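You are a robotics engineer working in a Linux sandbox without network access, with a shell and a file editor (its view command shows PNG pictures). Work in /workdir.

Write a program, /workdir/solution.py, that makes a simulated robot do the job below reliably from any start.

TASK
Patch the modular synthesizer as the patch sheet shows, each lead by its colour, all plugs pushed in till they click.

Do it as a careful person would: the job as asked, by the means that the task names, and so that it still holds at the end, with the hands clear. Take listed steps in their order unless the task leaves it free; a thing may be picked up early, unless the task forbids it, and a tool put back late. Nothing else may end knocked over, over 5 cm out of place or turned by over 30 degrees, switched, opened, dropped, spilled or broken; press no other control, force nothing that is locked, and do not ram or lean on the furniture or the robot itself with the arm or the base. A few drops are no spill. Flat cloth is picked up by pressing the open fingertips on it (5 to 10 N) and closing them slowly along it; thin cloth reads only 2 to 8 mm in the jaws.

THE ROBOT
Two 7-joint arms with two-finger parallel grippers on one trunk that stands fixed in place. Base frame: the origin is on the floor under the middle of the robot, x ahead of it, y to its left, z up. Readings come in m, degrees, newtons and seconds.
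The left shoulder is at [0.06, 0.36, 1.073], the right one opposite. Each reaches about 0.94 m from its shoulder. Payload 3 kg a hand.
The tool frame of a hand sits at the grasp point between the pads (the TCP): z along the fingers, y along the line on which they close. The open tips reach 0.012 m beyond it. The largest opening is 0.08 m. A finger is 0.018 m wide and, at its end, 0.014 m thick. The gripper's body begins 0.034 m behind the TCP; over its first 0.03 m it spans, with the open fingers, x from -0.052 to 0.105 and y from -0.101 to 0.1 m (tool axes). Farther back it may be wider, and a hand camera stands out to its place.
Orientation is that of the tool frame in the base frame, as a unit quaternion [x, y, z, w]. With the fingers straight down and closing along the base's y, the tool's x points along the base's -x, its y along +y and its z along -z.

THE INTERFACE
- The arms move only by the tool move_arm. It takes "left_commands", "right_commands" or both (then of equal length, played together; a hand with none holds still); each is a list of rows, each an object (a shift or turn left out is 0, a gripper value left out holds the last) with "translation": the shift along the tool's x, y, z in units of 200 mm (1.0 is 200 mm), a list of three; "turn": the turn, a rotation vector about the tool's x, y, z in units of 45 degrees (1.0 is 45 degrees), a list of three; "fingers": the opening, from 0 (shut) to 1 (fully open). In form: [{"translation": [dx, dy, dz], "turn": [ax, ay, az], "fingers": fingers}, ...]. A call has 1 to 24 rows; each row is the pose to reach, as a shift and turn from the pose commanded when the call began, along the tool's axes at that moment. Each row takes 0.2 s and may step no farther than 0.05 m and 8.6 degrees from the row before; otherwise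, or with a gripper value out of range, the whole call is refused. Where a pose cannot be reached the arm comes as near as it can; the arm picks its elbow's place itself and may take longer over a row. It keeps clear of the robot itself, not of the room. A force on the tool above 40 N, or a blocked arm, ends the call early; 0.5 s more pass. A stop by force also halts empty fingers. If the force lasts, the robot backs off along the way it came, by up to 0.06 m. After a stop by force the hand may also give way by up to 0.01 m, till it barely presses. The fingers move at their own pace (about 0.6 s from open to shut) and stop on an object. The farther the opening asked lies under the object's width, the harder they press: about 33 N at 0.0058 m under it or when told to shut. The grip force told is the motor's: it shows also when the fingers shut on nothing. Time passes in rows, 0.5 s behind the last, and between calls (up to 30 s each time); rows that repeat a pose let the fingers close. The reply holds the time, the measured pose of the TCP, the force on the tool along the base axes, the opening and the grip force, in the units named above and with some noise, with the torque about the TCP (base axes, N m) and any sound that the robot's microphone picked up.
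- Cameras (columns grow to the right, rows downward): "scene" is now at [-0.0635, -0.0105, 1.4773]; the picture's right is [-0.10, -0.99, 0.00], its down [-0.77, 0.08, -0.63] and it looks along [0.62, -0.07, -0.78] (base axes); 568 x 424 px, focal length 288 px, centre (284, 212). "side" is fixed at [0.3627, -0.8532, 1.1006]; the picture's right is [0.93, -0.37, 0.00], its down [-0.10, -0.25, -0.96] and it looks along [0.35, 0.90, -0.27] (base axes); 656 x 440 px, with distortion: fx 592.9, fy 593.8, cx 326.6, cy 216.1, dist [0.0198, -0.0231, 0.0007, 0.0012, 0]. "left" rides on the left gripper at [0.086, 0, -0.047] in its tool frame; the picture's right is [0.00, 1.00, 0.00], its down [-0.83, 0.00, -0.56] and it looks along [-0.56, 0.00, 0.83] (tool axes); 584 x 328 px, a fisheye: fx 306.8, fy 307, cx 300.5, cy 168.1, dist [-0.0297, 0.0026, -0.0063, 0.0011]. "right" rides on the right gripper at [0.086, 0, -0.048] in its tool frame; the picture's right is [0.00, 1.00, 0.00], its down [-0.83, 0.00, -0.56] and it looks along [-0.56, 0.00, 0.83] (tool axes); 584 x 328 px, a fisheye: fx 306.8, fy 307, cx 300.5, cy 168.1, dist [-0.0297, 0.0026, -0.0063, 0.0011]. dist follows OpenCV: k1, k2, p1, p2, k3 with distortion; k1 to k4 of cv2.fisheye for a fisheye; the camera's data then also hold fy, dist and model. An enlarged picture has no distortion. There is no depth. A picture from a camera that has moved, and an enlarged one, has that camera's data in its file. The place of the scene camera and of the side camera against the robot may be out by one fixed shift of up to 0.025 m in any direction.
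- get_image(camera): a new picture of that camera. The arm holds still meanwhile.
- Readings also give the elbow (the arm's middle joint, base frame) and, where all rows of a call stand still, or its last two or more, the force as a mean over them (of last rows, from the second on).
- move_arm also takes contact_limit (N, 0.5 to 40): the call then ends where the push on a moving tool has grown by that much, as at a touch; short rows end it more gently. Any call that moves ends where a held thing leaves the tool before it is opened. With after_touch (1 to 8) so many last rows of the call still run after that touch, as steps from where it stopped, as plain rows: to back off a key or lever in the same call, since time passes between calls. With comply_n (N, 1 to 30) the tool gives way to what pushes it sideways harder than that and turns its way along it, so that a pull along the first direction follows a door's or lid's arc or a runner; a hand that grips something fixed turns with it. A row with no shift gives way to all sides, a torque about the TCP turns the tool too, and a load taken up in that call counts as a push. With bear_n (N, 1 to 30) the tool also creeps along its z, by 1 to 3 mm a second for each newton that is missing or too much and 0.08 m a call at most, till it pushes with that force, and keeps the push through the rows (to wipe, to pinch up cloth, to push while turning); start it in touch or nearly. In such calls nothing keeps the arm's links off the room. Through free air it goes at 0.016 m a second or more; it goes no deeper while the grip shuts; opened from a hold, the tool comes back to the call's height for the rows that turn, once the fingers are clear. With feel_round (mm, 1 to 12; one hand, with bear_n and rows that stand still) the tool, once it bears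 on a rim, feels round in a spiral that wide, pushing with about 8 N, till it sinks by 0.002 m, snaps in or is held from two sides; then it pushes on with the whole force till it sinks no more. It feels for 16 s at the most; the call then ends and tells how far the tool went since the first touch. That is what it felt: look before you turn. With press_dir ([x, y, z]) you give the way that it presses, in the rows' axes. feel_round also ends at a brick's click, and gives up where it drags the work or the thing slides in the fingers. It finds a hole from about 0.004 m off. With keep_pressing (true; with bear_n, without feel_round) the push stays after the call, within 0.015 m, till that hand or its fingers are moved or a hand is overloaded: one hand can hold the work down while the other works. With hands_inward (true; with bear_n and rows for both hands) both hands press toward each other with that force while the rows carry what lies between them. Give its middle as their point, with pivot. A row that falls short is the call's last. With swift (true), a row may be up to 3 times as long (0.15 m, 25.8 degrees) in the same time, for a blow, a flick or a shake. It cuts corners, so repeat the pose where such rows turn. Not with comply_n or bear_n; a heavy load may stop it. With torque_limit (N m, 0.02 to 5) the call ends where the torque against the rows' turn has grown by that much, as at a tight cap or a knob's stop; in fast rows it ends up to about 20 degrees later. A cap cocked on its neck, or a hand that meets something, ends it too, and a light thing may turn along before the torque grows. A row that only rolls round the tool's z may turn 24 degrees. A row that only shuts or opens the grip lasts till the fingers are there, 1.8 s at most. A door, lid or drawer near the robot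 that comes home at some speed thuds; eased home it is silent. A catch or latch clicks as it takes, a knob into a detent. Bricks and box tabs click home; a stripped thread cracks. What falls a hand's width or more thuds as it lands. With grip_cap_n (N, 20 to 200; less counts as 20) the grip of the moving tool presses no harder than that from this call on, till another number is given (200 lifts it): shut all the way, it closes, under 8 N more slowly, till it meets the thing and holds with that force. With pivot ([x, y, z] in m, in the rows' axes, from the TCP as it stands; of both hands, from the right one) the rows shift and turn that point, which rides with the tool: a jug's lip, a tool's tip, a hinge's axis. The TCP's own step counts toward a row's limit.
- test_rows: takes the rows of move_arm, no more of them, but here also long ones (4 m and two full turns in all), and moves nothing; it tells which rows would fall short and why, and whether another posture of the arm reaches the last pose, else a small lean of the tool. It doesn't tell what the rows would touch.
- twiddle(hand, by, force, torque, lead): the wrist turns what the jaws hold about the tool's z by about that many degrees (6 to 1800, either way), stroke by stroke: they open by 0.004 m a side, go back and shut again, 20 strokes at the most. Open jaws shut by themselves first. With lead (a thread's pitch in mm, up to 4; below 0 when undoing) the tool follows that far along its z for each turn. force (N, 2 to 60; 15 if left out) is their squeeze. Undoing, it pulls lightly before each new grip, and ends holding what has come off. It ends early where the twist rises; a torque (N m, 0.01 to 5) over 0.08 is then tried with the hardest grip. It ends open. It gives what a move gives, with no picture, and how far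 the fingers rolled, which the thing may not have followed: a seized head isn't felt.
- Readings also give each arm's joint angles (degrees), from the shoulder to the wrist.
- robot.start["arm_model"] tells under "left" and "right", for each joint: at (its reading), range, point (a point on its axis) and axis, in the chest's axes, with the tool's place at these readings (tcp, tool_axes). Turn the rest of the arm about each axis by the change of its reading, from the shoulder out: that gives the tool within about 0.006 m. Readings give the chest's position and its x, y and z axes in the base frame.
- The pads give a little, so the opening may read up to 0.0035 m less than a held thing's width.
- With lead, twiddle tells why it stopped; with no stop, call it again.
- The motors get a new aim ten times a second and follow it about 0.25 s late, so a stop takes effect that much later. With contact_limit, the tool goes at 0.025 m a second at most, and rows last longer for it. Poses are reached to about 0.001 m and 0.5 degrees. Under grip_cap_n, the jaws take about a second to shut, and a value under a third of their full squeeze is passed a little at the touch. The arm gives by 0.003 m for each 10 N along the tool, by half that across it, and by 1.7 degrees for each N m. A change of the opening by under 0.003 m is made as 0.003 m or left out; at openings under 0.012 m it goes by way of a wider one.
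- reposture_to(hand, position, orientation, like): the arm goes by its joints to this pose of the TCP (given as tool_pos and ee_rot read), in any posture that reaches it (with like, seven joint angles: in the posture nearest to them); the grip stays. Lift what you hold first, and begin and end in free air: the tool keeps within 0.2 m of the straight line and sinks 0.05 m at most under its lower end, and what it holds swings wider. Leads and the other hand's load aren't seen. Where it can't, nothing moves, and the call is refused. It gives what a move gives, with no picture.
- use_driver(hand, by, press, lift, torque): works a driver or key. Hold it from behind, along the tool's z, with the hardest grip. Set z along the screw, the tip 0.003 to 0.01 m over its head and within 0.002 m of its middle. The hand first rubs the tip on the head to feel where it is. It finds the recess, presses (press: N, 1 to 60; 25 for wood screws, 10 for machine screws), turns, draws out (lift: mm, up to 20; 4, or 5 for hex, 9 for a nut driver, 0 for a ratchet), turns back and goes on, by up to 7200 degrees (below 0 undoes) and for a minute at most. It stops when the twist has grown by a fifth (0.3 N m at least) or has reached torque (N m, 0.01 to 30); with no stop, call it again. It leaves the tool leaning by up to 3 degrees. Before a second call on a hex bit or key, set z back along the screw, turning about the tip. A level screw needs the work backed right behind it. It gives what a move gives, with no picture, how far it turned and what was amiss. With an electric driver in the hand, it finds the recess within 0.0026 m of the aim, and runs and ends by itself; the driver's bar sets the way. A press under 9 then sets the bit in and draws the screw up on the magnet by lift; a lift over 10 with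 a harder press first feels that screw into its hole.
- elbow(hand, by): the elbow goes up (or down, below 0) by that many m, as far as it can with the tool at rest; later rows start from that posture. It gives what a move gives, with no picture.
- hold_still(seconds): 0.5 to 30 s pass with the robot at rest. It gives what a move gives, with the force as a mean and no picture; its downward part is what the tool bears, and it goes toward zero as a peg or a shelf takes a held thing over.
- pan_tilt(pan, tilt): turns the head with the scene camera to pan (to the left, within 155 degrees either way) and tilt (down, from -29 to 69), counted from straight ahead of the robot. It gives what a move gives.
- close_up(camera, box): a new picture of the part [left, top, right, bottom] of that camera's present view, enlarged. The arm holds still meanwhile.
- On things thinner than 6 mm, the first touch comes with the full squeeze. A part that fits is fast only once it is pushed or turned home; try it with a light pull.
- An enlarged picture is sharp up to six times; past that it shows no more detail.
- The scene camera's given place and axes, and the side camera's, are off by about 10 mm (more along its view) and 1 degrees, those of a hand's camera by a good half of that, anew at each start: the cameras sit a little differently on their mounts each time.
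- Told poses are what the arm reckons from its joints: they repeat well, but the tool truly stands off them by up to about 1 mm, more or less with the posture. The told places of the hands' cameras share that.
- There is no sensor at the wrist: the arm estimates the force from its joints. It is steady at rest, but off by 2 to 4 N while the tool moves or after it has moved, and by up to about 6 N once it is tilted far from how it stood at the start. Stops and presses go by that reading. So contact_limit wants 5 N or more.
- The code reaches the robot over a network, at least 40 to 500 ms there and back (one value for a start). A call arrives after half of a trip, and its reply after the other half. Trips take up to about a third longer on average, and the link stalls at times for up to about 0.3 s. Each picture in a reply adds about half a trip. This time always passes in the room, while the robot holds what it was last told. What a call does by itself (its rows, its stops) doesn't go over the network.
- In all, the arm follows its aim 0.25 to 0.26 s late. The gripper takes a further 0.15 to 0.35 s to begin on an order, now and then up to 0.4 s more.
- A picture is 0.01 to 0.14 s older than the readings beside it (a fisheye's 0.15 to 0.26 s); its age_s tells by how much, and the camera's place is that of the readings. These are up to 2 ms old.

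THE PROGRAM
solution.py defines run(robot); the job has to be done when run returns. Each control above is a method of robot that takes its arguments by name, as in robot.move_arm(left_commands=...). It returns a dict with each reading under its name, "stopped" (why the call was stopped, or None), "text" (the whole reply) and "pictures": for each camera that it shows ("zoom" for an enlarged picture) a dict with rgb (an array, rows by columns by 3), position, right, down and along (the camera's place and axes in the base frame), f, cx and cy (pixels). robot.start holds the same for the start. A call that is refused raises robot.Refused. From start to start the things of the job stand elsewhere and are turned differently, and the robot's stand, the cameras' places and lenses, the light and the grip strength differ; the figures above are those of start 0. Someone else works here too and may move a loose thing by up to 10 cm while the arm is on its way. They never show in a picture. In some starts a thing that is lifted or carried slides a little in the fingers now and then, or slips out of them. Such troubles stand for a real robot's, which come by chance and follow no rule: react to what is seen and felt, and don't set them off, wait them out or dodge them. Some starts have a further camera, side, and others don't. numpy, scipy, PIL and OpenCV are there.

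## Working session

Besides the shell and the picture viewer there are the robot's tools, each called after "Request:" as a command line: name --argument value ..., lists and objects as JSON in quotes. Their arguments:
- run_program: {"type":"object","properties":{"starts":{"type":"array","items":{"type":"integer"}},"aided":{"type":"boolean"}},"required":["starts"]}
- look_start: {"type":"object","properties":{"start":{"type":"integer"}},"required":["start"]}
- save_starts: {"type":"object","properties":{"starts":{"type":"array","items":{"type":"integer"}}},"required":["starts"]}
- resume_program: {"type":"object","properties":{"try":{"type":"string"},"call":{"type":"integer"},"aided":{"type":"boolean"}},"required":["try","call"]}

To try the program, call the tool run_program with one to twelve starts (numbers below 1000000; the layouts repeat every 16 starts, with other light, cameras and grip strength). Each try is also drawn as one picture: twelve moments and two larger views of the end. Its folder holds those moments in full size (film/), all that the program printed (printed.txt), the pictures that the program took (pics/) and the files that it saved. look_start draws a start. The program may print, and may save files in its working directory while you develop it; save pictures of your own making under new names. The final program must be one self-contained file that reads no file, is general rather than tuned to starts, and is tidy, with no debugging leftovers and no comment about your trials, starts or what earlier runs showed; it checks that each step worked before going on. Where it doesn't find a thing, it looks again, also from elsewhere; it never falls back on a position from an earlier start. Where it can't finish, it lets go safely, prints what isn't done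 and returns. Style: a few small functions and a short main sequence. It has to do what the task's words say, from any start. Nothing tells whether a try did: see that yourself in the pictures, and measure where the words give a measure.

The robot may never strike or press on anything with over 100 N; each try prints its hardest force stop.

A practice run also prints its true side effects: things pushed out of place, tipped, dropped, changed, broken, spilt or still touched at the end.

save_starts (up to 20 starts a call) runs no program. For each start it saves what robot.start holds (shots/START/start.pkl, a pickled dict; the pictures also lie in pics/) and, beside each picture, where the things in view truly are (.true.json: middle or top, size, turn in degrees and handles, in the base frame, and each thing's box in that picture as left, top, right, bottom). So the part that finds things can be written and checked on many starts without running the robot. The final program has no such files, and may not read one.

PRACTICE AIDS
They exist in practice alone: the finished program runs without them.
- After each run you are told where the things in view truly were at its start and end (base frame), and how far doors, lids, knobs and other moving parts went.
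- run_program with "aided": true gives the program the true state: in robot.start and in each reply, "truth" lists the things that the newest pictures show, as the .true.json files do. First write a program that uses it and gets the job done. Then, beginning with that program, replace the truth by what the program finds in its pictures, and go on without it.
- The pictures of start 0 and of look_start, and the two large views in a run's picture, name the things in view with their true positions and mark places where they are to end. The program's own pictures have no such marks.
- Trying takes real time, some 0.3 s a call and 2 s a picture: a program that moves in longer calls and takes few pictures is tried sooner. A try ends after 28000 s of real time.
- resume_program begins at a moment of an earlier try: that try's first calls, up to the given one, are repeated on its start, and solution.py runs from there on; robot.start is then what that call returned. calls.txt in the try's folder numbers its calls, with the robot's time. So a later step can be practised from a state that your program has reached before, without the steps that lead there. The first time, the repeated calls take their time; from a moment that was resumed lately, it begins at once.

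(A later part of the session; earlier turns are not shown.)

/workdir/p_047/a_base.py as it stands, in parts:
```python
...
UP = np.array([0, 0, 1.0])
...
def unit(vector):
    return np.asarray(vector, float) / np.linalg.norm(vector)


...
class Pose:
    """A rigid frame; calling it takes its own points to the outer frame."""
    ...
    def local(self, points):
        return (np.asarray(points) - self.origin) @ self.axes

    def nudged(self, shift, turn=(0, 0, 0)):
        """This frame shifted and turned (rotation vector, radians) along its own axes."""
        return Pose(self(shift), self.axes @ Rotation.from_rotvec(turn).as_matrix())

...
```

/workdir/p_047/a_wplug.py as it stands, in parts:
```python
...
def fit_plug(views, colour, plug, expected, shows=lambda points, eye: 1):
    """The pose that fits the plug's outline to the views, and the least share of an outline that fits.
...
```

```bash
cd /workdir && cat p/a_vis.py p/a_wplug.py
```

```text
def white_balance(view):
    """Gains that make the bench, the largest bright and nearly colourless thing, grey."""
    _, saturation, value = cv2.split(cv2.cvtColor(view.rgb, cv2.COLOR_RGB2HSV))
    bench = np.median(view.rgb[(saturation < 0.2) & (value > 0.3)], 0)
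    return bench.mean() / bench


def tint(rgb, *colours):
    """For each pixel, from 0 to 1, how surely it has one of these leads' colours."""
    hue, saturation, value = cv2.split(cv2.cvtColor(rgb, cv2.COLOR_RGB2HSV))
    margins = [np.min([(tolerance - np.abs((hue - middle + 180) % 360 - 180)) / 4,
                       (saturation / full - 0.5) / 0.3, (value - darkest) / 0.06], 0)
               for middle, tolerance, full, darkest in map(COLOURS.get, colours)]
    return np.clip(np.max(margins, 0) + 0.5, 0, 1).astype(np.float32)


def spot_jacks(view, panel, reach, names=JACKS):
    """Pixels of the empty jacks that show within `reach` of where they should be."""
    step, half = 0.00015, 0.003
    radius = np.hypot(*np.meshgrid(*[np.arange(-half, half + step / 2, step)] * 2))
    template = np.interp(radius, [0.0019, 0.0026, 0.0028, 0.0034], [0, 1, 1, 0.45])
    found = {}
    for name in names:
        if view.sees(panel(JACKS[name]), 20):
            low = JACKS[name][:2] - reach - half
            score, place = best_match(grey(view.flatten(panel, low, low + 2 * (reach + half), step)), template)
            if score > 0.7:
                found[name] = view.project(panel([*(low + half + place * step), 0]))
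    return found


def spot_pattern(view, panel, reach, names):
    """Like `spot_jacks` for any reach: the most jacks that agree on one shift, the smallest at a tie."""
    steps = 0.012 * np.arange(-int(reach / 0.012), int(reach / 0.012) + 1)
    shifts = sorted(product(steps, steps, [0]), key=np.linalg.norm)
    return max((spot_jacks(view, panel.nudged(shift), min(reach, 0.009), names) for shift in shifts), key=len)


def jack_errors(view, panel, spotted):
    """How far, in mm across the line of sight, the spotted jacks are from their places."""
    places = panel(np.reshape([JACKS[name] for name in spotted], (-1, 3)))
    scale = 1000 * view.pose.local(places)[:, 2:] / view.data['f']
    return (view.project(places) - np.reshape(list(spotted.values()), (-1, 2))) * scale


def panel_shift(view, panel, reach, names):
    """How far the panel seems shifted in a picture, going by those of these empty jacks that show."""
    spotted = spot_jacks(view, panel, reach, names)

    def errors(shift):
        return np.r_[jack_errors(view, panel.nudged(shift), spotted).ravel(), shift / [0.01, 0.01, 0.003]]

    return least_squares(errors, np.zeros(3), x_scale=0.001, loss='cauchy', f_scale=0.2).x


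def calibrate(pictures, panel, names=JACKS, doubt=0.03, leeway=1):
    """Each camera's mount and the panel's pose, from enlarged pictures of the jacks.

    The rough place may be out by `doubt`. The rough height is kept unless the pictures
    speak clearly against it. With little leeway the mounts stay as they are, too.
    """
    spread = leeway * np.r_[np.repeat([0.05, 0.1] * 2, 3), np.inf, np.inf, 0.1, np.inf]

    def unpack(x):
        return x[:12].reshape(2, 6), panel.nudged(x[12:15], [0, 0, x[15]])

    def errors(x):
        mounts, pose = unpack(x)
        return np.concatenate([jack_errors(view.mounted(mounts[hand]), pose, spotted).ravel()
                               for hand, view, spotted in seen] + [x / spread, np.full(10, x[14] / 0.001)])

    x = np.zeros(16)
    for reach, slack in ((doubt, 3), (0.005, 1), (0.002, 0.3)):
        mounts, pose = unpack(x)
        seen = [(hand, view, spot_pattern(view.mounted(mounts[hand]), pose, reach, names)) for hand, view in pictures]
        fit = least_squares(errors, x, x_scale=0.01, loss='cauchy', f_scale=slack)
        x = fit.x
    return (*unpack(x), [len(spotted) for _, _, spotted in seen], fit.fun)


def read_sheet(view, panel):
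    """The sheet's pose and, for each colour, the two jacks that its diagram marks (or None)."""
    step, low, high = 0.0015, np.array([-0.15, 0.1]), np.array([0.5, 0.27])
    corner = np.min(list(DIAGRAM.values()), 0) - 0.012
    template = np.zeros(np.int32((np.max(list(DIAGRAM.values()), 0) + 0.012 - corner) / step)[::-1], np.float32)
    for place in DIAGRAM.values():
        cv2.circle(template, np.rint((place - corner) / step).astype(int).tolist(), 4, 1, -1)
    tints = {colour: tint(view.rgb, colour) for colour in COLOURS}
    coloured, found = np.max(list(tints.values()), 0), []
    for distance in np.arange(0.06, 0.2, 0.012):
        for turn in np.radians(np.arange(-16, 17, 2)):
            plane = panel.nudged([0.19, distance, CASE[0, 2]], [0, 0, turn]).nudged([-0.19, 0, 0], [np.pi / 3, 0, 0])
            dots = cv2.morphologyEx(view.flatten(plane, low, high, step, coloured), cv2.MORPH_OPEN, np.ones((3, 3)))
            score, place = best_match(dots, template - template.mean(), cv2.TM_CCORR)
            found.append((score, plane.nudged([*(low + place * step - corner), 0])))
    sheet = max(found, key=lambda item: item[0])[1]
    patch = {}
    for name, place in DIAGRAM.items():
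        share = {colour: view.flatten(sheet, place - 0.003, place + 0.003, 0.001, tints[colour]).mean()
                 for colour in COLOURS}
        if max(share.values()) > 0.4:
            patch.setdefault(max(share, key=share.get), []).append(name)
    complete = len(patch) == len(COLOURS) and all(len(ends) == 2 for ends in patch.values())
    return sheet, patch if complete else None


def standing_height(view, jack, colour):
    """How far above its seat the plug in a jack stands, if its barrel's two ends show and agree; else None."""
    toward, step, tints = unit((view.pose.origin - jack) * [1, 1, 0]), 0.0004, tint(view.rgb, colour)
    middle = Pose(jack, np.c_[np.cross(UP, toward), UP, toward])
    front = view.flatten(middle.nudged([0, 0, PLUG_RADIUS]), [-0.003, -0.002], [0.003, 0.04], step, tints).mean(1) > 0.6
    wide = view.flatten(middle, [-0.008, 0], [0.008, 0.045], step, tints).sum(1) * step > 0.0095
    feet = [row * step - 0.002 for row in range(35) if front[row:row + 8].all() and front[row:row + 55].mean() > 0.6]
    top = step * (46 + np.argmin(np.r_[wide[50:], False])) - BARREL
    return (feet[0] + top) / 2 if feet and wide[50] and abs(top - feet[0]) < 0.0021 else None


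def ring(x, radius, squareness=2.0):
    turn = np.linspace(0, 2 * np.pi, 24, endpoint=False)
    round_ = np.stack([np.cos(turn), np.sin(turn)], 1)
    return np.c_[np.full(24, x), radius * round_ / np.linalg.norm(round_, squareness, 1, True)]


# Corners of the plug's convex parts: barrel, strain relief and pin.
PLUG_PARTS = [np.vstack([ring(0, PLUG_RADIUS, 3.5), ring(-BARREL, PLUG_RADIUS, 3.5)]),
              np.vstack([ring(-BARREL, 0.0036), ring(-BARREL - RELIEF, 0.0025)]),
              np.vstack([ring(0, 0.00175), ring(PIN - 0.002, 0.00175), ring(PIN, 0.001)])]


def spot_plugs(view, tints, plane, low, high):
    """Scores and rough poses of plug-shaped patches of colour that lie on a level plane."""
    step, headings = 0.0012, np.arange(0, 360, 10)
    flat = view.flatten(plane, low, high, step, tints)
    left, top, width, height = cv2.boundingRect(cv2.erode(np.uint8(flat > 0.5), np.ones((4, 4))))
    if width == 0:
        return []
    flat = np.pad(flat, 45)[top:top + height + 90, left:left + width + 90]
    x, y = np.meshgrid(*[np.arange(-40, 41) * step] * 2)
    scores = []
    for heading in np.radians(headings):
        along, across = x * np.cos(heading) + y * np.sin(heading), np.abs(y * np.cos(heading) - x * np.sin(heading))
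        zones = [(0.9, (np.abs(along) < 0.011) & (across < 0.0048)),
                 (0.25, (np.abs(along + 0.024) < 0.011) & (across < 0.002)),
                 (-0.8, (np.abs(along) < 0.02) & (np.abs(across - 0.0105) < 0.002)),
                 (-0.9, (np.abs(along - 0.021) < 0.005) & (across < 0.005))]
        scores.append(cv2.filter2D(flat, -1, np.float32(sum(gain * zone / zone.sum() for gain, zone in zones))))
    best, found = np.max(scores, 0), []
    while best.max() > 0.55 and len(found) < 4:
        row, column = np.unravel_index(best.argmax(), best.shape)
        heading = headings[np.argmax([score[row, column] for score in scores])]
        middle = plane([*(low + step * (np.array([column + left, row + top]) - 45)), 0])
        found.append((best.max(), Pose.level(middle, plane.heading + heading).nudged([BARREL / 2, 0, 0])))
        rear = np.array([column, row]) - 22 * np.array([np.cos(np.radians(heading)), np.sin(np.radians(heading))])
        cv2.line(best, (int(column), int(row)), rear.astype(int).tolist(), 0, 14)
        cv2.circle(best, (int(column), int(row)), 10, 0, -1)
    return found


def outline(view, plug, spacing):
    """Points of the plug on its outline, their outward directions in the picture, and their parts."""
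    hulls, found = [], []
    for corners in PLUG_PARTS:
        pixels = view.project(plug(corners))
        order = cv2.convexHull(np.float32(pixels), returnPoints=False)[:, 0]
        sides = np.roll(pixels[order], -1, 0) - pixels[order]
        lengths = np.linalg.norm(sides, axis=1) + 1e-9
        hulls.append((corners[order], pixels[order], sides[:, ::-1] * [1, -1] / lengths[:, None], lengths))
    for part, (corners, _, normals, lengths) in enumerate(hulls):
        place = np.interp(np.arange(0, lengths.sum(), spacing), np.r_[0, np.cumsum(lengths)], range(len(lengths) + 1))
        side, share = place.astype(int), place[:, None] % 1
        points = corners[side] * (1 - share) + np.roll(corners, -1, 0)[side] * share
        pixels = view.project(plug(points))
        outside = np.all([((pixels[:, None] - rim) * outward).sum(2).max(1) > 1.5
                          for other, (_, rim, outward, _) in enumerate(hulls) if other != part], 0)
        found.append((points[outside], normals[side][outside], np.full(outside.sum(), part)))
    return [np.concatenate(items) for items in zip(*found)]


def find_edges(view, tints, pixels, normals, coloured, reach):
    """How far along each normal the plug's edge lies, and how clearly it shows (0 to 1).

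    `tints` is 1 on the plug's colour and -1 on other leads, whose edges do not count.
    """
    steps, gap = np.arange(-reach - 3, reach + 3.1, 0.25), 12
    lines = pixels[:, None] + normals[:, None] * steps[:, None]
    rgb, inside = cv2.GaussianBlur(sample(view.rgb, lines), (13, 1), 3), sample(tints, lines)
    contrast = np.linalg.norm(np.gradient(rgb, axis=1), axis=2)[:, gap:-gap] * 4
    before, after = inside[:, :-2 * gap], inside[:, 2 * gap:]
    fitting = np.where(coloured[:, None], before - after > 0.35, before < 0.5) & (np.minimum(before, after) > -0.3)
    evidence = contrast * fitting * (1 - 0.6 * (steps[gap:-gap] / reach) ** 2)
    in_view = np.all((pixels > 4) & (pixels < np.array(view.rgb.shape[1::-1]) - 5), 1)
    return steps[gap + evidence.argmax(1)], np.clip(evidence.max(1) / 0.03, 0, 1) * in_view


def fit_plug(views, colour, plug, expected, shows=lambda points, eye: 1):
    """The pose that fits the plug's outline to the views, and the least share of an outline that fits.

    `expected(pose)` gives the errors of what is known beforehand, in standard deviations, and
    `shows(points, eye)` tells which points are not hidden. A second view may be a little out.
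    """
    others, out = set(COLOURS) - {colour}, np.zeros(2)
    tints = [tint(view.rgb, colour) - cv2.dilate(tint(view.rgb, *others), np.ones((3, 3))) for view in views]
    for reach in (0.005, 0.003, 0.002, 0.0013, 0.0008, 0.0005):
        measured = []
        for index, (view, image) in enumerate(zip(views, tints)):
            scale = view.data['f'] / view.pose.local(plug.origin)[2]
            points, normals, parts = outline(view, plug, 0.0004 * scale)
            pixels = view.project(plug(points)) + index * out * scale
            offsets, clear = find_edges(view, image, pixels, normals, parts < 2, max(2, reach * scale))
            matters = np.array([1, 0.6, 0.7 * (reach < 0.002)])[parts] * np.where(points[:, 0] > PIN - 0.001, 2, 1)
            measured.append((view, points, normals, (pixels * normals).sum(1) + offsets, scale, clear,
                             matters * shows(plug(points), view.pose.origin)))

        def gaps(pose, shift):
            return [((view.project(pose(points)) * normals).sum(1) - edge) / scale + index * normals @ shift
                    for index, (view, points, normals, edge, scale, _, _) in enumerate(measured)]

        def errors(x):
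            pose, slack = plug.nudged(x[:3], x[3:6]), reach / 3
            soft = [np.arcsinh(gap / slack) / (1 + (gap / slack) ** 2) ** 0.125 * clear * matters * 12 * reach ** 0.45
                    for gap, (*_, clear, matters) in zip(gaps(pose, x[6:]), measured)]
            return np.concatenate([*soft, expected(pose), x[6:] / max(0.0005, reach)])

        scales = np.repeat([0.001, 0.05, 0.001], [3, 3, 2])
        x = least_squares(errors, np.r_[np.zeros(6), out], x_scale=scales, max_nfev=8).x
        plug, out = plug.nudged(x[:3], x[3:6]), x[6:]
    plug.out = out
    return plug, min(np.average(np.exp(-(gap / 0.0003) ** 2) * (clear > 0.3), weights=matters + 1e-6)
                     for gap, (*_, clear, matters) in zip(gaps(plug, out), measured))
```

```bash
cd /workdir && cat p/a_base.py p/b_arm.py p/dbg.py
```

```text
"""Patches a modular synthesizer as its patch sheet shows.

Each plug is taken off the table, passed for a moment to the other hand so that
it can be gripped along the fingers, and then pushed into its jack.
Lengths are in metres and angles in degrees.
"""
from contextlib import suppress
from itertools import product
from statistics import median_low

import cv2
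import numpy as np
from scipy.optimize import least_squares
from scipy.spatial.transform import Rotation

# The synthesizer in its own frame: x to the right along the rows of jacks, y to
# the back, z up, origin on top of the first jack.
JACKS = {name: np.array([x, y, 0]) / 1000 for name, (x, y) in {
    'LFO SQUARE': (0, 0), 'LFO TRIANGLE': (0, -36), 'VCO PITCH': (48, 0),
    'VCO FM': (48, -36), 'VCO RAMP': (84, 0), 'VCO PULSE': (84, -36),
    'KEYS PITCH': (132, 0), 'KEYS GATE': (132, -36), 'FILTER IN': (175, 0),
    'FILTER CV': (175, -36), 'FILTER OUT': (211, 0), 'ENV OUT': (259, 0),
    'ENV GATE': (259, -36), 'VCA IN': (307, 0), 'VCA CV': (307, -36),
    'VCA OUT': (343, 0), 'MAIN IN': (381, 0), 'MAIN PHONES': (381, -36)}.items()}
MODULE_EDGES = np.array([-25, 25, 107, 157, 229, 289, 361, 401]) / 1000
MODULE_IS_LIGHT = np.array([0, 1, 0, 1, 1, 0, 1, 0, 0])
CASE = np.array([[-0.038, -0.062, -0.054], [0.414, 0.072, 0.002]])
BENCH_HEIGHT = 0.74

# The sheet in its own frame: origin at its lower left corner, x to the right, y up its face.
SHEET_SIZE = np.array([0.40, 0.305])
DIAGRAM = {name: np.array([0.033, 0.188]) + place[:2] * [0.9, 1.125] for name, place in JACKS.items()}

# Hue, its tolerance, saturation and least brightness of the leads.
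COLOURS = {'yellow': (47, 11, 0.75, 0.2), 'green': (134, 30, 0.55, 0.1), 'red': (1, 11, 0.7, 0.12),
           'blue': (223, 22, 0.67, 0.1), 'orange': (24, 11, 0.75, 0.25), 'purple': (269, 22, 0.53, 0.1),
           'pink': (330, 19, 0.35, 0.33)}

# A plug in its own frame: x along the pin, origin on the shoulder that seats on the jack.
PIN, BARREL, RELIEF, PLUG_RADIUS = 0.014, 0.024, 0.010, 0.0055
SEATED = 0.0019  # a plug that has not clicked stands higher than this

# The hand camera in the tool frame.
LENS = np.array([0.086, 0, -0.047])
GAZE = np.array([-0.56, 0, 0.83])
UP = np.array([0, 0, 1.0])


class Trouble(Exception):
    """A step did not work; the plug has to be found again."""


class OutOfReach(Trouble):
    """A plug does not show, or lies where no hand can take it."""


class Crossed(Trouble):
    """Another lead lies across a jack; the arguments are its colour and the jack."""


# ---------------------------------------------------------------- geometry

def unit(vector):
    return np.asarray(vector, float) / np.linalg.norm(vector)


def frame(angles):
    """Tool axes for (yaw, tilt, roll); all zero is fingers down, camera toward the robot."""
    yaw, tilt, roll = angles
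    return Rotation.from_euler('ZYX', [yaw, 180 - tilt, roll], degrees=True).as_matrix()


class Pose:
    """A rigid frame; calling it takes its own points to the outer frame."""

    def __init__(self, origin, axes):
        self.origin, self.axes = np.asarray(origin, float), np.asarray(axes, float)

    @classmethod
    def level(cls, origin, heading):
        return cls(origin, Rotation.from_euler('z', heading, degrees=True).as_matrix())

    def __call__(self, points):
        return np.asarray(points) @ self.axes.T + self.origin

    def local(self, points):
        return (np.asarray(points) - self.origin) @ self.axes

    def nudged(self, shift, turn=(0, 0, 0)):
        """This frame shifted and turned (rotation vector, radians) along its own axes."""
        return Pose(self(shift), self.axes @ Rotation.from_rotvec(turn).as_matrix())

    @property
    def heading(self):
        return np.degrees(np.arctan2(self.axes[1, 0], self.axes[0, 0]))


class View:
    """A picture (colours from 0 to 1) with the pose and the lens of its camera."""

    def __init__(self, rgb, pose, data):
        self.rgb, self.pose, self.data = rgb, pose, data

    @classmethod
    def of(cls, picture, gains=1):
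        axes = np.stack([picture['right'], picture['down'], picture['along']], 1)
        return cls(np.float32(picture['rgb'] * (gains / 255)), Pose(picture['position'], axes), picture)

    def mounted(self, error):
        """The same view with the camera's told pose corrected by a shift and a turn."""
        return View(self.rgb, self.pose.nudged(error[:3], error[3:]), self.data)

    def project(self, points):
        """Pixel indices (column, row) of points in the base frame."""
        data, local = self.data, self.pose.local(points)
        if data.get('model') == 'fisheye':
            radius = np.hypot(local[..., 0], local[..., 1]) + 1e-12
            angle = np.arctan2(radius, local[..., 2])
            scale = angle * np.polyval([*data['dist'][::-1], 1], angle ** 2) / radius
        else:
            scale = 1 / np.maximum(local[..., 2], 1e-6)
        focal = [data['f'], data.get('fy', data['f'])]
        return local[..., :2] * scale[..., None] * focal + [data['cx'] - 0.5, data['cy'] - 0.5]

    def sees(self, point, margin=0):
        pixel = self.project(point)
        return bool(np.all(pixel >= margin) and np.all(pixel < np.array(self.rgb.shape[1::-1]) - margin))

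    def flatten(self, plane, low, high, step, image=None):
        """The picture as it lies on the xy plane of a pose: rows along y, columns along x."""
        xs, ys = (np.arange(a, b + step / 2, step) for a, b in zip(low, high))
        grid = np.stack(np.meshgrid(xs, ys, [0.0]), -1)[:, :, 0]
        return sample(self.rgb if image is None else image, self.project(plane(grid)))


def sample(image, pixels):
    return cv2.remap(image, pixels.astype(np.float32), None, cv2.INTER_LINEAR)


def grey(rgb):
    return cv2.cvtColor(rgb, cv2.COLOR_RGB2GRAY)


def best_match(image, template, method=cv2.TM_CCOEFF_NORMED):
    """Score and sub-pixel (column, row) of the template's best place."""
    scores = cv2.matchTemplate(image, template.astype(np.float32), method)
    _, score, _, (column, row) = cv2.minMaxLoc(scores[1:-1, 1:-1])
    near = scores[row:row + 3, column:column + 3]
    offset = [(a - c) / min(2 * (a - 2 * b + c), -1e-6) for a, b, c in (near[1], near[:, 1])]
    return score, np.array([column + 1, row + 1]) + np.clip(offset, -1, 1)


def find_panel(view):
    """Score and rough pose of the synthesizer, by its light and dark modules."""
    step, low, high = 0.003, np.array([-0.5, -0.3]), np.array([0.5, 0.3])
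    corner = CASE[0, :2] - [0, 0.02]
    xs, ys = np.arange(corner[0], CASE[1, 0], step), np.arange(corner[1], 0.03, step)
    template = np.outer(ys > -0.057, MODULE_IS_LIGHT[np.searchsorted(MODULE_EDGES, xs)])
    found = []
    for heading in range(-130, -49, 2):
        plane = Pose.level([0.75, 0, BENCH_HEIGHT - CASE[0, 2]], heading)
        score, place = best_match(grey(view.flatten(plane, low, high, step)), template)
        found.append((score, plane.nudged([*(low + place * step - corner), 0])))
    return max(found, key=lambda item: item[0])


# ---------------------------------------------------------------- the arms

HOME_JOINTS = [5, -15, 0, 135, 0, 60, 5]
SIDEWAYS_JOINTS = [10, 35, 0, 108, 100, 80, -145]


class Arm:
    """One arm with its camera. `position` and `angles` are the pose last commanded."""

    def __init__(self, robot, name, readings):
        self.robot, self.name, self.reply = robot, name, readings
        self.side = 1 if name == 'left' else -1
        self.shoulder = np.array([0.06, 0.36 * self.side, 1.073])
        self.home = np.array([0.46, 0.42 * self.side, 1.06])
        self.mount, self.gains, self.angles = np.zeros(6), 1, np.zeros(3)
        self.misses, self.clicked, self.thickness = [], False, 0
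        self.adopt_measured()
        self.first_view = View.of(robot.start['pictures'][name])
        camera = self.first_view.pose
        self.camera = Pose(self.tool.local(camera.origin), self.tool.axes.T @ camera.axes)
        self.lens = self.camera.origin

    @property
    def tool(self):
        return Pose(self.reply[self.name + '_tool_pos'],
                    Rotation.from_quat(self.reply[self.name + '_ee_rot']).as_matrix())

    @property
    def width(self):
        return self.reply[self.name + '_width']

    @property
    def twist(self):
        """How far the tool is turned from the pose commanded."""
        return np.degrees(Rotation.from_matrix(self.tool.axes.T @ frame(self.angles)).magnitude())

    def adopt_measured(self):
        self.position = self.tool.origin
        if abs(self.angles[1]) <= 85 or self.twist >= 5:  # with level fingers, yaw and roll cannot be told apart
            turn = Rotation.from_matrix(self.tool.axes @ frame([0, 0, 0]))
            angles = turn.as_euler('ZYX', degrees=True) * [1, -1, -1]
            angles[0] += 360 * np.round((self.angles[0] - angles[0]) / 360)
            self.angles = angles

    def path(self, stops, step, pivot):
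        """Poses, one per row, through the stops; `pivot` (tool frame) goes straight."""
        position, angles, poses = self.position, self.angles, []
        for goal, goal_angles in stops:
            goal_angles = angles if goal_angles is None else np.array(goal_angles, float)
            start, end = position + frame(angles) @ pivot, goal + frame(goal_angles) @ pivot
            count = max(1, np.linalg.norm(goal - position) / step, np.linalg.norm(goal_angles - angles) / 7.5)
            for part in np.linspace(0, 1, int(np.ceil(count)) + 1)[1:]:
                between = angles + (goal_angles - angles) * part
                poses.append((start + (end - start) * part - frame(between) @ pivot, between))
            position, angles = np.array(goal, float), goal_angles
        return poses

    def rows(self, poses, **extra):
        axes = frame(self.angles)
        return [{'translation': (axes.T @ (position - self.position) / 0.2).tolist(),
                 'turn': (Rotation.from_matrix(axes.T @ frame(angles)).as_rotvec(degrees=True) / 45).tolist(),
                 **extra} for position, angles in poses]

    def send(self, rows, **options):
        """Plays rows; False if the arm was stopped or could not reach one."""
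        self.reply.update(self.robot.move_arm(**{self.name + '_commands': rows}, **options))
        self.clicked |= 'snap' in self.reply['text']
        if self.reply['stopped'] or 'out of reach' in self.reply['text']:
            self.adopt_measured()
            return False
        return True

    def follow(self, stops, step=0.04, pause=0, opening=None, pivot=np.zeros(3), pressing=False, **options):
        """Moves through (position, angles) stops; False if the arm was stopped or fell short."""
        poses = self.path(stops, step, pivot)
        poses += poses[-1:] * pause
        extra = {} if opening is None else {'fingers': opening / 0.08}
        for first in range(0, len(poses), 24):
            batch = poses[first:first + 24]
            rows = self.rows(batch, **extra)
            self.position, self.angles = batch[-1]
            if not self.send(rows, **options):
                return False
            lag = np.linalg.norm(self.tool.origin - self.position)
            if lag > (0.03 if pressing else 0.01) or self.twist > 4:
                self.adopt_measured()
                return False
            if not pressing:
                self.position = self.position + (0.6 if lag < 0.002 else 1) * (self.tool.origin - self.position)
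        return True

    def move(self, position, angles=None, **options):
        return self.follow([(np.asarray(position, float), angles)], **options)

    def grip(self, opening):
        self.send([{'fingers': opening / 0.08}])
        if opening == 0:
            self.thickness = self.width
        return self.width

    def look(self):
        picture = self.robot.get_image(camera=self.name)['pictures'][self.name]
        return View.of(picture, self.gains).mounted(self.mount)

    def zoom(self, point, half):
        """An enlarged picture, `half` pixels of the whole view to each side of a point."""
        camera = Pose(self.tool(self.camera.origin), self.tool.axes @ self.camera.axes)
        whole = View(self.first_view.rgb, camera, self.first_view.data).mounted(self.mount)
        if not whole.sees(point):
            raise Trouble('the camera does not point there')
        middle = np.clip(whole.project(point), half, np.array(whole.rgb.shape[1::-1]) - half).astype(int)
        reply = self.robot.close_up(camera=self.name, box=np.r_[middle - half, middle + half].tolist())
        return View.of(reply['pictures']['zoom'], self.gains).mounted(self.mount)

    def aim(self, point, angles, distance):
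        """Puts the point in the middle of the camera's view, if the arm reaches there with ease."""
        position = point - frame(angles) @ (LENS + distance * GAZE)
        return self.stretch(position, angles) < 0.685 and self.move(position, angles, pause=2)

    def stretch(self, position, angles):
        """How far the wrist would be from the shoulder; the arm is straight at 0.72."""
        fingers = frame(angles)[:, 2]
        arm = position - 0.21 * fingers - self.shoulder
        return np.hypot(arm @ fingers, np.linalg.norm(np.cross(arm, fingers)) - 0.088)

    def reaches(self, stops):
        """Whether the arm can go through the stops from where it is."""
        poses = self.path(stops, 0.2, np.zeros(3))
        picked = poses[:-1][::max(1, len(poses) // 8)] + poses[-1:]
        return 'every row is in reach' in self.robot.test_rows(**{self.name + '_commands': self.rows(picked)})['text']

    def reposture(self, position, angles, joints):
        """Goes by the joints, so that the elbow stays in; only for an empty hand in free air."""
        self.reply.update(self.robot.reposture_to(hand=self.name, position=np.asarray(position).tolist(), like=joints,
                                                  orientation=Rotation.from_matrix(frame(angles)).as_quat().tolist()))
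        self.position, self.angles = np.array(position, float), np.array(angles, float)
        if self.reply['stopped'] or np.linalg.norm(self.tool.origin - position) > 0.003:
            self.adopt_measured()

    def transit(self, position, angles):
        """Goes up, then there in the usual posture, from which a long run of rows lets the elbow stray."""
        if self.position[2] < 0.98:
            self.move([*self.position[:2], 1.0])
        try:
            self.reposture(position, angles, HOME_JOINTS)
        except self.robot.Refused:
            self.move(position, angles)

    def park(self):
        """Goes out of the other arm's way."""
        if np.linalg.norm(self.position - self.home) > 0.01:
            self.transit(self.home, [0, 0, 0])

    def withdraw(self, stops):
        """Goes gently with an empty hand; where a lead hangs on it, goes back and twists out of it."""
        start = self.position
        for turn in (50, -50, 80, -80):
            if self.follow(stops, contact_limit=9) or not self.reply['stopped']:
                return
            back = start + 0.06 * UP
            self.follow([(back, self.angles + [turn * self.side, 0, 0]), (back, self.angles)], opening=0.08)
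        raise Trouble('a lead hangs on the hand')


_log=open('log.txt','w')
def log(*a):
    print(*a,file=_log,flush=True)
def _brief(r, n):
    extra=[l for l in r['text'].split('\n') if not l.startswith(('left_','right_','chest','head','time','left joints','right joints'))]
    return '%s t=%.1f at %s F %s w %s q %s el %s %s'%(n,r['time'],r[n+'_tool_pos'],r[n+'_contact_force'],r[n+'_width'],np.round(r[n+'_joint angles']).astype(int).tolist(),np.round(r[n+'_elbow'],2).tolist(),extra or '')
_follow=Arm.follow
def _f(self,*a,**k):
    ok=_follow(self,*a,**k); log('   ','ok ' if ok else 'BAD',_brief(self.reply,self.name),np.round(self.angles).tolist()); return ok
Arm.follow=_f
_send=Arm.send
def _s(self,rows,**k):
    ok=_send(self,rows,**k)
    if 'translation' not in rows[0]: log('   ','ok ' if ok else 'BAD',_brief(self.reply,self.name),'grip' if 'fingers' in rows[0] else 'revolve')
    return ok
Arm.send=_s
_bench=[]
np.set_printoptions(precision=4,suppress=True,linewidth=200)
LIMIT=7
PEEK=()
_count=[0]
def _save(kind,im):
    _count[0]+=1
    cv2.imwrite('d%03d_%s.jpg'%(_count[0],kind),np.uint8(np.clip(im,0,1)*255)[...,::-1])
def overlay(views,plug):
    ims=[]
    for i,view in enumerate(views):
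        im=view.rgb.copy(); pts,n,parts=outline(view,plug,7)
        for q in view.project(plug(pts))+i*plug.out*view.data['f']/view.pose.local(plug.origin)[2]:
            cv2.circle(im,(int(round(q[0]*16)),int(round(q[1]*16))),14,(0,1,1),-1,cv2.LINE_8,4)
        ims.append(cv2.resize(im,(480,480),interpolation=cv2.INTER_AREA))
    return np.hstack(ims)
def dump(kind,views,*rest):
    import pickle
    plain=lambda o:(o.origin,o.axes) if isinstance(o,Pose) else o
    pickle.dump(([(np.uint8(np.clip(v.rgb,0,1)*255),plain(v.pose),{k:x for k,x in v.data.items() if k!='rgb'}) for v in views],[plain(r) for r in rest]),open('k%03d_%s.pkl'%(_count[0]+1,kind),'wb'))
def show(kind,views,plug,*info):
    _save(kind+'2'*(len(views)>1),overlay(views,plug))
    log('show',_count[0],kind,*[np.round(i,4 if np.ndim(i)==0 and i<0.02 else 3 if np.max(np.abs(i))<2 else 1) for i in info])
def _scene(bench,kind,centre,hw,hh):
    r=bench.hands[0].robot
    v=View.of(r.start['pictures']['scene']); q=v.project(bench.panel(centre)); s=v.data['f']/288
    box=[max(0,int(q[0]-hw*s)),max(0,int(q[1]-hh*s)),int(q[0]+hw*s),int(q[1]+hh*s)]
    _save(kind,r.close_up(camera='scene',box=box)['pictures']['zoom']['rgb']/255); log('scene',_count[0],kind)
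def peek(bench,kind,force=False):
    if force or kind in PEEK:
        _scene(bench or _bench[0],kind,[0.19,-0.1,0.06],130,90)
def snapshot(bench):
    for h in bench.hands: h.park()
    _scene(bench,'snap',[0.19,-0.06,0],115,65)
RESUME=None
def keep(bench):
    _bench[:]=[bench]
    P=lambda p:(p.origin.tolist(),p.axes.tolist())
    log('state',repr(dict(panel=P(bench.panel),sheet=P(bench.sheet),patch=bench.patch,seated=bench.plugged,
        hands=[(h.mount.tolist(),np.ravel(h.gains).tolist(),[m.tolist() for m in h.misses]) for h in bench.hands])))
def start(robot):
    if not RESUME:
        return Bench(robot)
    pics={n:robot.get_image(camera=n)['pictures'][n] for n in ('left','right','scene')}
    robot.start.update(robot.hold_still(seconds=0.5)); robot.start['pictures']=pics
    bench=Bench(robot); bench.panel=Pose(*RESUME['panel']); bench.sheet=Pose(*RESUME['sheet']); bench.patch=RESUME['patch']; bench.plugged={k:0 if isinstance(v,str) else v for k,v in RESUME['seated'].items()}
    for h,(m,g,mi) in zip(bench.hands,RESUME['hands']):
        h.mount=np.array(m); h.gains=np.array(g); h.misses=[np.array(x) for x in mi]
    return bench
Arm.force=property(lambda self:np.array(self.reply[self.name+'_contact_force']))
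```

```bash
cd /workdir && cat hs.py hs4.py hs5.py hs6.py fv.py fin.py mk.sh x.py; cat t200.py t201.py
```

```text
# all review views of a run for one jack: foot, top, crops -> v/m.png
import sys,glob,os,json,cv2,numpy as np,sv
S=sv.S
def files(run):
    fs=sorted(glob.glob(f'runs/{run}/pics/*.png'),key=lambda f:int(os.path.basename(f).split('_')[0])); return [f for f in fs if '/000_' not in f]
kind=lambda f:f.split('_')[-1][:-4]
def survey(fs):
    gains=[1,1]; found=[]
    for k in (0,2):
        h=int(kind(fs[k])=='right'); gains[h]=S.white_balance(S.View.of(sv.load(fs[k]),1)); found.append(S.find_panel(S.View.of(sv.load(fs[k+1]),gains[h])))
    i=4; pics=[]; sheets=[]
    for h in (0,1):
        sheets.append(S.View.of(sv.load(fs[i]),gains[h])); i+=1
        while kind(fs[i])=='zoom': pics.append((h,S.View.of(sv.load(fs[i]),gains[h]))); i+=1
    mounts,pose,counts,errors=S.calibrate(pics,max(found,key=lambda t:t[0])[1])
    return gains,mounts,pose,S.read_sheet(sheets[0].mounted(mounts[0]),pose)[1],counts,errors
def reviews(run,sur=None):
    fs=files(run); gains,mounts,panel,patch,counts,errors=sur or survey(fs)
    ahead=panel.local([0.62,0,0])[0]
    for f in fs[16:]:
        if kind(f)!='zoom': continue
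        data=json.load(open(f[:-4]+'.json'))
        p,a=panel.local(data['position']),panel.axes.T@data['along']; t=(0.008-p[2])/a[2]
        if not 0.2<t<0.26 or abs((p+t*a)[1]+0.018)>0.04: continue
        x=(p+t*a)[0]-0.02; h=int(min((j[0] for j in S.JACKS.values()),key=lambda v:abs(v-x))>ahead)
        yield f,S.View.of(sv.load(f),gains[h]).mounted(mounts[h])
if __name__=='__main__':
    run=glob.glob('runs/'+sys.argv[1])[0][5:]; sur=survey(files(run)); gains,mounts,panel,patch,counts,errors=sur
    print(panel.origin,panel.heading,mounts,counts,np.percentile(np.abs(errors),[50,85,100]))
    col={n:c for c in patch for n in patch[c]}; n=sys.argv[2]; crops=[]
    for f,v in reviews(run,sur):
        j=panel(S.JACKS[n])
        if not v.sees(j,40): continue
        s=S.standing_height(v,j,col[n]); spot=S.spot_jacks(v,panel,0.004)
        e=S.jack_errors(v,panel,spot)
        print(os.path.basename(f)[:-9],None if s is None else round(s*1000,1),dict(zip(spot,e.round(1).tolist())))
        toward=S.unit((v.pose.origin-j)*[1,1,0]); pl=S.Pose(j,np.c_[np.cross(S.UP,toward),S.UP,toward])
        c=np.ascontiguousarray(np.uint8(np.clip(v.flatten(pl,[-0.013,-0.01],[0.013,0.036],0.0002)[::-1],0,1)*255)[...,::-1])
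        cv2.drawMarker(c,(65,180),(0,255,0),0,8); cv2.putText(c,os.path.basename(f)[:-9]+' '+('-' if s is None else '%.1f'%(s*1000)),(2,14),0,0.45,(0,255,255),1); crops.append(c)
        if len(crops)>=int(sys.argv[3]): break
    crops+=[crops[0]*0]*(-len(crops)%10)
    cv2.imwrite('v/m.png',np.vstack([np.hstack(crops[i:i+10]) for i in range(0,len(crops),10)]))
import sys,glob,os,pickle,types,time,numpy as np,sv,hs
from multiprocessing import Pool
from hs2 import PATCH,col
S=sv.S; UP=S.UP
CAL=pickle.load(open('cal.pkl','rb'))
def fitted(view,jack,colour,height):
    toward=S.unit((view.pose.origin-jack)*[1,1,0]); side=np.cross(UP,toward)
    guess=S.Pose(jack+height*UP,np.c_[-UP,side,toward])
    def expected(plug):
        return np.r_[guess.local(plug.origin)/[0.004,0.002,0.0001],plug.axes[:2,0]/0.005]
    def shows(points,eye): return guess.local(points)[:,0]<0.0005
    fits=[S.fit_plug([view],colour,guess.nudged([0,0,0],[roll,0,0]),expected,shows) for roll in (-0.4,0.4)]
    plug,q=max(fits,key=lambda f:f[1]); return plug.origin[2]-jack[2],q
def one(run):
    store,m,p,gains=CAL[run]; panel=S.Pose(*p); out=[]
    V=[(f,v) for f,v in hs.reviews(run,(gains,m,panel,PATCH,0,0)) if abs(v.data['f']-1050)<60]
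    for f,v in (V if run.endswith(('6002',)) or run=='042_start147' else V[-14:]):
        sh=S.panel_shift(v,panel,0.006,S.JACKS); pan=panel.nudged(sh); empty=S.spot_jacks(v,pan,0.002)
        for n in col:
            j=pan(S.JACKS[n])
            if v.sees(j,40) and n not in empty:
                h=S.standing_height(v,j,col[n]); t=time.time()
                try: fit=fitted(v,j,col[n],h or 0)
                except Exception as e: fit=(np.nan,0)
                out.append((run,int(os.path.basename(f)[:-9]),n,h,*fit,sh.any(),time.time()-t))
    return out
if __name__=='__main__':
    runs=[r for r in CAL if r.startswith('047') or r in('042_start147','042_start143')]
    with Pool(2) as P: R=sum(P.map(one,runs,1),[])
    pickle.dump(R,open('hs4.pkl','wb'))
import pickle,numpy as np,collections
R=pickle.load(open('hs4.pkl','rb')); print(len(R),'s per fit',np.mean([r[-1] for r in R]).round(2))
odd=lambda r:(r[0]=='047_start6002' and (r[2] in('ENV GATE','KEYS GATE') or r[2]=='FILTER OUT' and r[1]>1400)) or (r[0]=='042_start147' and r[2]=='FILTER OUT')
print('quality',np.percentile([r[5] for r in R],[5,10,25,50,75,90]).round(2))
for tag,val in (('simple',lambda r:r[3]),('fit q>.5',lambda r:r[4] if r[5]>.5 else None),('fit q>.65',lambda r:r[4] if r[5]>.65 else None),('fit q>.8',lambda r:r[4] if r[5]>.8 else None),('fit both',lambda r:r[4] if r[5]>.5 and r[3] is not None else None)):
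    views=collections.defaultdict(list)
    for r in R:
        if val(r) is not None: views[r[:2]].append(r)
    raw={True:[],False:[]}; rel=[]; sp=[]
    for k,rs in views.items():
        for r in rs:
            o=[val(q) for q in rs if q is not r and not odd(q)]
            if odd(r): sp.append((r[0][-4:],r[1],r[2][:8],round(val(r)*1000,1),round((val(r)-np.median(o))*1000,1) if o else None)); continue
            raw[bool(r[6])].append(val(r))
            if o: rel.append(val(r)-np.median(o))
    P=lambda a:(len(a),(np.percentile(a,[0,1,10,50,90,99,100])*1000).round(1).tolist())
    print(tag,'\n  registered',*P(raw[True]),'\n  unregistered',*P(raw[False]),'\n  vs others',*P(rel))
    if tag in('fit q>.65',): print([(a,b,c,float(d),e and float(e)) for a,b,c,d,e in sp])
import glob,re,pickle,numpy as np,sv,cv2
S=sv.S; UP=S.UP
def fitted(view,jack,colour,height):
    toward=S.unit((view.pose.origin-jack)*[1,1,0]); side=np.cross(UP,toward)
    guess=S.Pose(jack+height*UP,np.c_[-UP,side,toward])
    def expected(plug):
        return np.r_[guess.local(plug.origin)/[0.004,0.002,0.0001],plug.axes[:2,0]/0.005]
    def shows(points,eye): return guess.local(points)[:,0]<0.0005
    fits=[S.fit_plug([view],colour,guess.nudged([0,0,0],[roll,0,0]),expected,shows) for roll in (-0.4,0.4)]
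    plug,q=max(fits,key=lambda f:f[1]); return round((plug.origin[2]-jack[2])*1000,1),round(q,2)
crops=[]
for f in sorted(glob.glob('runs/0[1-4]*/log.txt')):
    for l in open(f):
        if not l.startswith('inspect '): continue
        for name,v in re.findall(r"'([A-Z ]+)': (?:np.float64\()?(-?[\d.]+)",l):
            if float(v)>=2.0:
                k=glob.glob(f[:-7]+'k%03d_inspect.pkl'%int(l.split()[1]))
                if not k: continue
                views,rest=pickle.load(open(k[0],'rb')); rgb,pose,data=views[0]
                view=S.View(np.float32(rgb/255),S.Pose(*pose),data); panel=S.Pose(*rest[0]); col=rest[1][name]; j=panel(S.JACKS[name])
                res=[fitted(view,j,col,h) for h in (0,0.006)]
                print(len(crops),f[5:-8],name,v,*[(float(a),float(b)) for a,b in res])
                toward=S.unit((view.pose.origin-j)*[1,1,0]); pl=S.Pose(j,np.c_[np.cross(UP,toward),UP,toward])
                c=np.ascontiguousarray(np.uint8(np.clip(view.flatten(pl,[-0.012,-0.008],[0.012,0.04],0.0003)[::-1]*1.3,0,1)*255)[...,::-1])
                cv2.drawMarker(c,(40,133),(0,255,0),0,6); cv2.putText(c,str(len(crops)),(2,12),0,0.4,(0,255,255),1); crops.append(c)
crops+=[crops[0]*0]*(-len(crops)%16)
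cv2.imwrite('v/m.png',np.vstack([np.hstack(crops[i:i+16]) for i in range(0,len(crops),16)]))
# final views of debug-free runs: heights of all plugs, crops of chosen jacks -> v/m.png
import sys,glob,os,json,cv2,numpy as np,sv
S=sv.S
def files(run):
    fs=sorted(glob.glob(f'runs/{run}/pics/*.png'),key=lambda f:int(os.path.basename(f).split('_')[0])); return [f for f in fs if '/000_' not in f]
kind=lambda f:f.split('_')[-1][:-4]
def survey(fs):
    gains=[1,1]; found=[]
    for k in (0,2):
        h=int(kind(fs[k])=='right'); gains[h]=S.white_balance(S.View.of(sv.load(fs[k]),1)); found.append(S.find_panel(S.View.of(sv.load(fs[k+1]),gains[h])))
    i=4; pics=[]; sheets=[]
    for h in (0,1):
        sheets.append(S.View.of(sv.load(fs[i]),gains[h])); i+=1
        while kind(fs[i])=='zoom': pics.append((h,S.View.of(sv.load(fs[i]),gains[h]))); i+=1
    mounts,pose,counts,errors=S.calibrate(pics,max(found,key=lambda t:t[0])[1])
    return gains,mounts,pose,S.read_sheet(sheets[0].mounted(mounts[0]),pose)[1]
names=sys.argv[2].split(','); rows=[]
for d in sorted(glob.glob('runs/'+sys.argv[1])):
    run=d[5:]; fs=files(run); gains,mounts,panel,patch=survey(fs)
    col={n:c for c in patch for n in patch[c]}; H={n:[] for n in col}; crops={n:[] for n in names}
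    ahead=panel.local([0.62,0,0])[0]
    for f in fs[::-1]:
        data=sv.load(f)
        if kind(f)!='zoom': break
        p,a=panel.local(data['position']),panel.axes.T@data['along']; t=(0.008-p[2])/a[2]
        if not 0.2<t<0.26: break
        x=(p+t*a)[0]-0.02; h=int(min((j[0] for j in S.JACKS.values()),key=lambda v:abs(v-x))>ahead)
        v=S.View.of(data,gains[h]).mounted(mounts[h])
        for n in col:
            j=panel(S.JACKS[n])
            if v.sees(j,40):
                s=S.standing_height(v,j,col[n])
                if s is not None: H[n].append(round(float(s)*1000,1))
                if n in crops:
                    toward=S.unit((v.pose.origin-j)*[1,1,0]); pl=S.Pose(j,np.c_[np.cross(S.UP,toward),S.UP,toward])
                    crops[n].append((s is None,v.flatten(pl,[-0.013,-0.01],[0.013,0.032],0.0002)[::-1]))
    print(run,'max',max(np.median(h) for h in H.values() if h),{n:h for n,h in H.items() if not h or max(h)>1.0})
    row=np.hstack([min(crops[n],key=lambda c:c[0])[1] for n in names]); row=np.ascontiguousarray(np.uint8(np.clip(row,0,1)*255)[...,::-1])
    cv2.putText(row,run[9:],(2,14),0,0.5,(0,255,255),1); rows.append(np.pad(row,((0,4),(0,8),(0,0))))
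k=min(3,len(rows)); rows+=[rows[0]*0]*(-len(rows)%k)
cv2.imwrite('v/m.png',np.vstack([np.hstack(rows[i:i+k]) for i in range(0,len(rows),k)]))
import re
s=''.join(open(f'p/{n}.py').read() for n in ('a_base','a_vis','a_wplug','b_arm','c_job'))
out=[]
for l in s.split('\n'):
    if re.match(r'\s*(log|show|dump|_save|peek|snapshot|keep)\(',l) or l.strip()=='plug.out = out': continue
    out.append(l)
s='\n'.join(out).replace('start(robot)','Bench(robot)').replace('if not RESUME: survey','survey')
s=s.replace('plug, quality = fit_held(views, colour, held, min(hand.width, hand.thickness), pin_shows)\n    return plug','return fit_held(views, colour, held, min(hand.width, hand.thickness), pin_shows)[0]')
s=s.replace('except OutOfReach as trouble:','except OutOfReach:')
open('final.py','w').write(s.rstrip()+'\n')
cd /workdir; cat p/a_base.py p/a_vis.py p/a_wplug.py p/b_arm.py p/c_job.py p/dbg.py "$@" > solution.py; python3 -m py_compile solution.py; date
LIMIT=7

_zoom=Arm.zoom
def _z(self,point,half):
    a=_zoom(self,point,half)
    q=self.reply[self.name+'_joint angles']; t=self.tool
    self.reply.update(self.robot.hold_still(seconds=1.5))
    b=_zoom(self,point,half)
    _pairs.append((self.name,a,b,q,self.reply[self.name+'_joint angles'],t,self.tool))
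    return b
_pairs=[]
Arm.zoom=_z
def run(robot):
    bench=Bench(robot)
    bench.panel = locate_panel(bench)
    pictures, sheet_views = calibration_pictures(bench, 0)
    for tag,k in (('first',1),('second',2)):
        pics=[(int(p[0]=='right'),p[k]) for p in _pairs]
        m,pose,counts,errors=calibrate(pics,bench.panel)
        print(tag,counts,np.percentile(np.abs(errors),85).round(2),m.ravel().round(4),pose.origin.round(4),round(pose.heading,2))
    for name,a,b,q0,q1,t0,t1 in _pairs:
        h=int(name=='right'); out=[]
        for v in (a,b):
            v=v.mounted(m[h]); out.append(jack_errors(v,pose,spot_jacks(v,pose,0.005)).mean(0).round(2).tolist())
        print(name,out,'cam moved',((b.pose.origin-a.pose.origin)*1000).round(1),'q',np.round(q1).tolist(),np.abs(np.subtract(q1,q0)).max().round(1))

def run(robot):
    def brief(tag,r):
        extra=[l for l in r['text'].split('\n') if not l.startswith(('left_','right_','chest','head','time','left joints','right joints'))]
        print(tag,r['right_tool_pos'],r['right_contact_force'],r['right_width'],r['left_width'],r['left_tool_pos'],r['left_contact_force'],[e[:150] for e in extra][:3])
    def truth(n):
        r=robot.get_image(camera='scene'); r2=robot.get_image(camera=n)
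        print('   ',[(t.get('name'),t.get('middle') or t.get('top') or t) for t in r2['truth'] if 'orange plug' in t.get('name','') or 'red plug' in t.get('name','')])
    r=robot.start; brief('start',r)
    n='right' if r['right_tool_pos'][2]<r['left_tool_pos'][2] else 'left'
    R=Rotation.from_quat(r[n+'_ee_rot']).as_matrix()
    def go(rows,**k):
        r=robot.move_arm(**{n+'_commands':rows},**k); brief('move',r); return r
    def down(mm,steps=3): return go([{'translation':(R.T@[0,0,-mm/1000*(i+1)/steps]/0.2).tolist()} for i in range(steps)])
    truth(n)
    go([{'fingers':0}]); truth(n)
    down(3); truth(n); down(3); truth(n); down(2); truth(n)
    down(-6.5); truth(n)
    go([{'fingers':0.018/0.08}]); truth(n)
```

```bash
cd /workdir && python3 - <<'E'
import re
v=open('p/a_vis.py').read()
i=v.index('\n\ndef standing_height'); open('p/a_vis.py','w').write(v[:i])
w=open('p/a_wplug.py').read()
w=w.rstrip('\n')+'''


def standing_height(view, jack, colour):
    """How far above its seat the plug in a jack stands; None if too little of its outline shows."""
    toward = unit((view.pose.origin - jack) * [1, 1, 0])
    guess = Pose(jack, np.c_[-UP, np.cross(UP, toward), toward])

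    def expected(plug):
        return np.r_[guess.local(plug.origin) / [0.004, 0.002, 0.0001], plug.axes[:2, 0] / 0.005]

    def shows(points, _):
        return guess.local(points)[:, 0] < 0.0005

    fits = [fit_plug([view], colour, guess.nudged([0, 0, 0], [roll, 0, 0]), expected, shows) for roll in (-0.4, 0.4)]
    plug, quality = max(fits, key=lambda fit: fit[1])
    return plug.origin[2] - jack[2] - SEAT if quality > 0.55 else None
'''
open('p/a_wplug.py','w').write(w)
b=open('p/a_base.py').read()
b=b.replace("SEATED = 0.0019  # a plug that has not clicked stands higher than this\n",
"SEAT = -0.0008  # the height of a seated plug's shoulder in the synthesizer's frame\nSEATED, DOUBTFUL = 0.0008, 0.0015  # heights above the seat: surely down, and down if a firm push changed nothing\n")
open('p/a_base.py','w').write(b)
E
tail -c 300 p/a_vis.py; cat sv.py | head -30; cat hs2.py | head -12; sed -n 1365,1385p runs/047_start6002/calls.txt; cat runs/047_start6002/printed.txt | tail -30
```

```text
]).mean()
                 for colour in COLOURS}
        if max(share.values()) > 0.4:
            patch.setdefault(max(share, key=share.get), []).append(name)
    complete = len(patch) == len(COLOURS) and all(len(ends) == 2 for ends in patch.values())
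    return sheet, patch if complete else None
# replay the survey of runs offline:  sv.py RUN...
import sys,glob,json,cv2,numpy as np,importlib.util,os
spec=importlib.util.spec_from_file_location('S',os.environ.get('SOL','final.py')); S=importlib.util.module_from_spec(spec); spec.loader.exec_module(S)
np.set_printoptions(precision=4,suppress=True,linewidth=200)
def load(f):
    d=json.load(open(f[:-4]+'.json')); d['rgb']=cv2.imread(f)[...,::-1].copy(); return d
def rounds(run):
    fs=sorted(glob.glob(f'runs/{run}/pics/*.png'),key=lambda f:int(os.path.basename(f).split('_')[0])); fs=[f for f in fs if '/000_' not in f]
    kind=lambda f:f.split('_')[-1][:-4]; gains=[1,1]; i=0
    while i+4<len(fs) and [kind(f) for f in fs[i:i+5]]==['left','left','right','right','left'] and kind(fs[i+5])=='zoom':
        found=[]
        for h in (0,1):
            gains[h]=gains[h]*S.white_balance(S.View.of(load(fs[i+2*h]),gains[h]))
            found.append(S.find_panel(S.View.of(load(fs[i+2*h+1]),gains[h])))
        i+=4; pics=[]; sheets=[]
        for h,n in enumerate(('left','right')):
            assert kind(fs[i])==n
            sheets.append(S.View.of(load(fs[i]),gains[h])); i+=1
            while i<len(fs) and kind(fs[i])=='zoom': pics.append((h,S.View.of(load(fs[i]),gains[h]))); i+=1
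        yield found,pics,sheets
if __name__=='__main__':
  for run in sys.argv[1:]:
    for found,pics,sheets in rounds(run):
        score,panel=max(found,key=lambda t:t[0])
        mounts,pose,counts,errors=S.calibrate(pics,panel)
        print(run,[round(f[0],2) for f in found],panel.origin,round(panel.heading,1),'->',pose.origin,round(pose.heading,1),counts,np.percentile(np.abs(errors),[50,85,100]),mounts.ravel())
        for v,m in zip(sheets,mounts):
            sh,patch=S.read_sheet(v.mounted(m),pose); print('   sheet',pose.local(sh.origin),bool(patch))
# old and new readings in all review views
import sys,glob,os,pickle,types,numpy as np,sv,hs
from multiprocessing import Pool
S=sv.S
PATCH={'yellow':['KEYS PITCH','VCO PITCH'],'green':['KEYS GATE','ENV GATE'],'red':['VCO RAMP','FILTER IN'],'blue':['LFO TRIANGLE','FILTER CV'],'orange':['FILTER OUT','VCA IN'],'purple':['ENV OUT','VCA CV'],'pink':['VCA OUT','MAIN IN']}
col={n:c for c in PATCH for n in PATCH[c]}
CAL=pickle.load(open('cal.pkl','rb'))
def one(run):
    store,m,p,gains=CAL[run]; panel=S.Pose(*p); out=[]
    bench=types.SimpleNamespace(panel=panel,patch=PATCH,plugged=dict.fromkeys(col,0),free_jacks=list(S.JACKS))
    for f,v in hs.reviews(run,(gains,m,panel,PATCH,0,0)):
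        if abs(v.data['f']-1050)>60: continue
1365 2332.4 s move_arm
1366 2333.6 s move_arm
1367 2334.7 s move_arm
1368 2336.5 s move_arm
1369 2337.6 s move_arm
1370 2338.8 s move_arm
1371 2339.0 s close_up
1372 2341.6 s move_arm
1373 2345.1 s move_arm
1374 2350.0 s move_arm
1375 2351.5 s move_arm
1376 2351.6 s close_up
1377 2353.4 s move_arm
1378 2353.5 s close_up
1379 2355.7 s move_arm
1380 2355.9 s close_up
1381 2357.7 s move_arm
1382 2357.9 s close_up
1383 2361.1 s move_arm
1384 2361.3 s close_up
1385 2364.1 s move_arm
All plugs are in.
```

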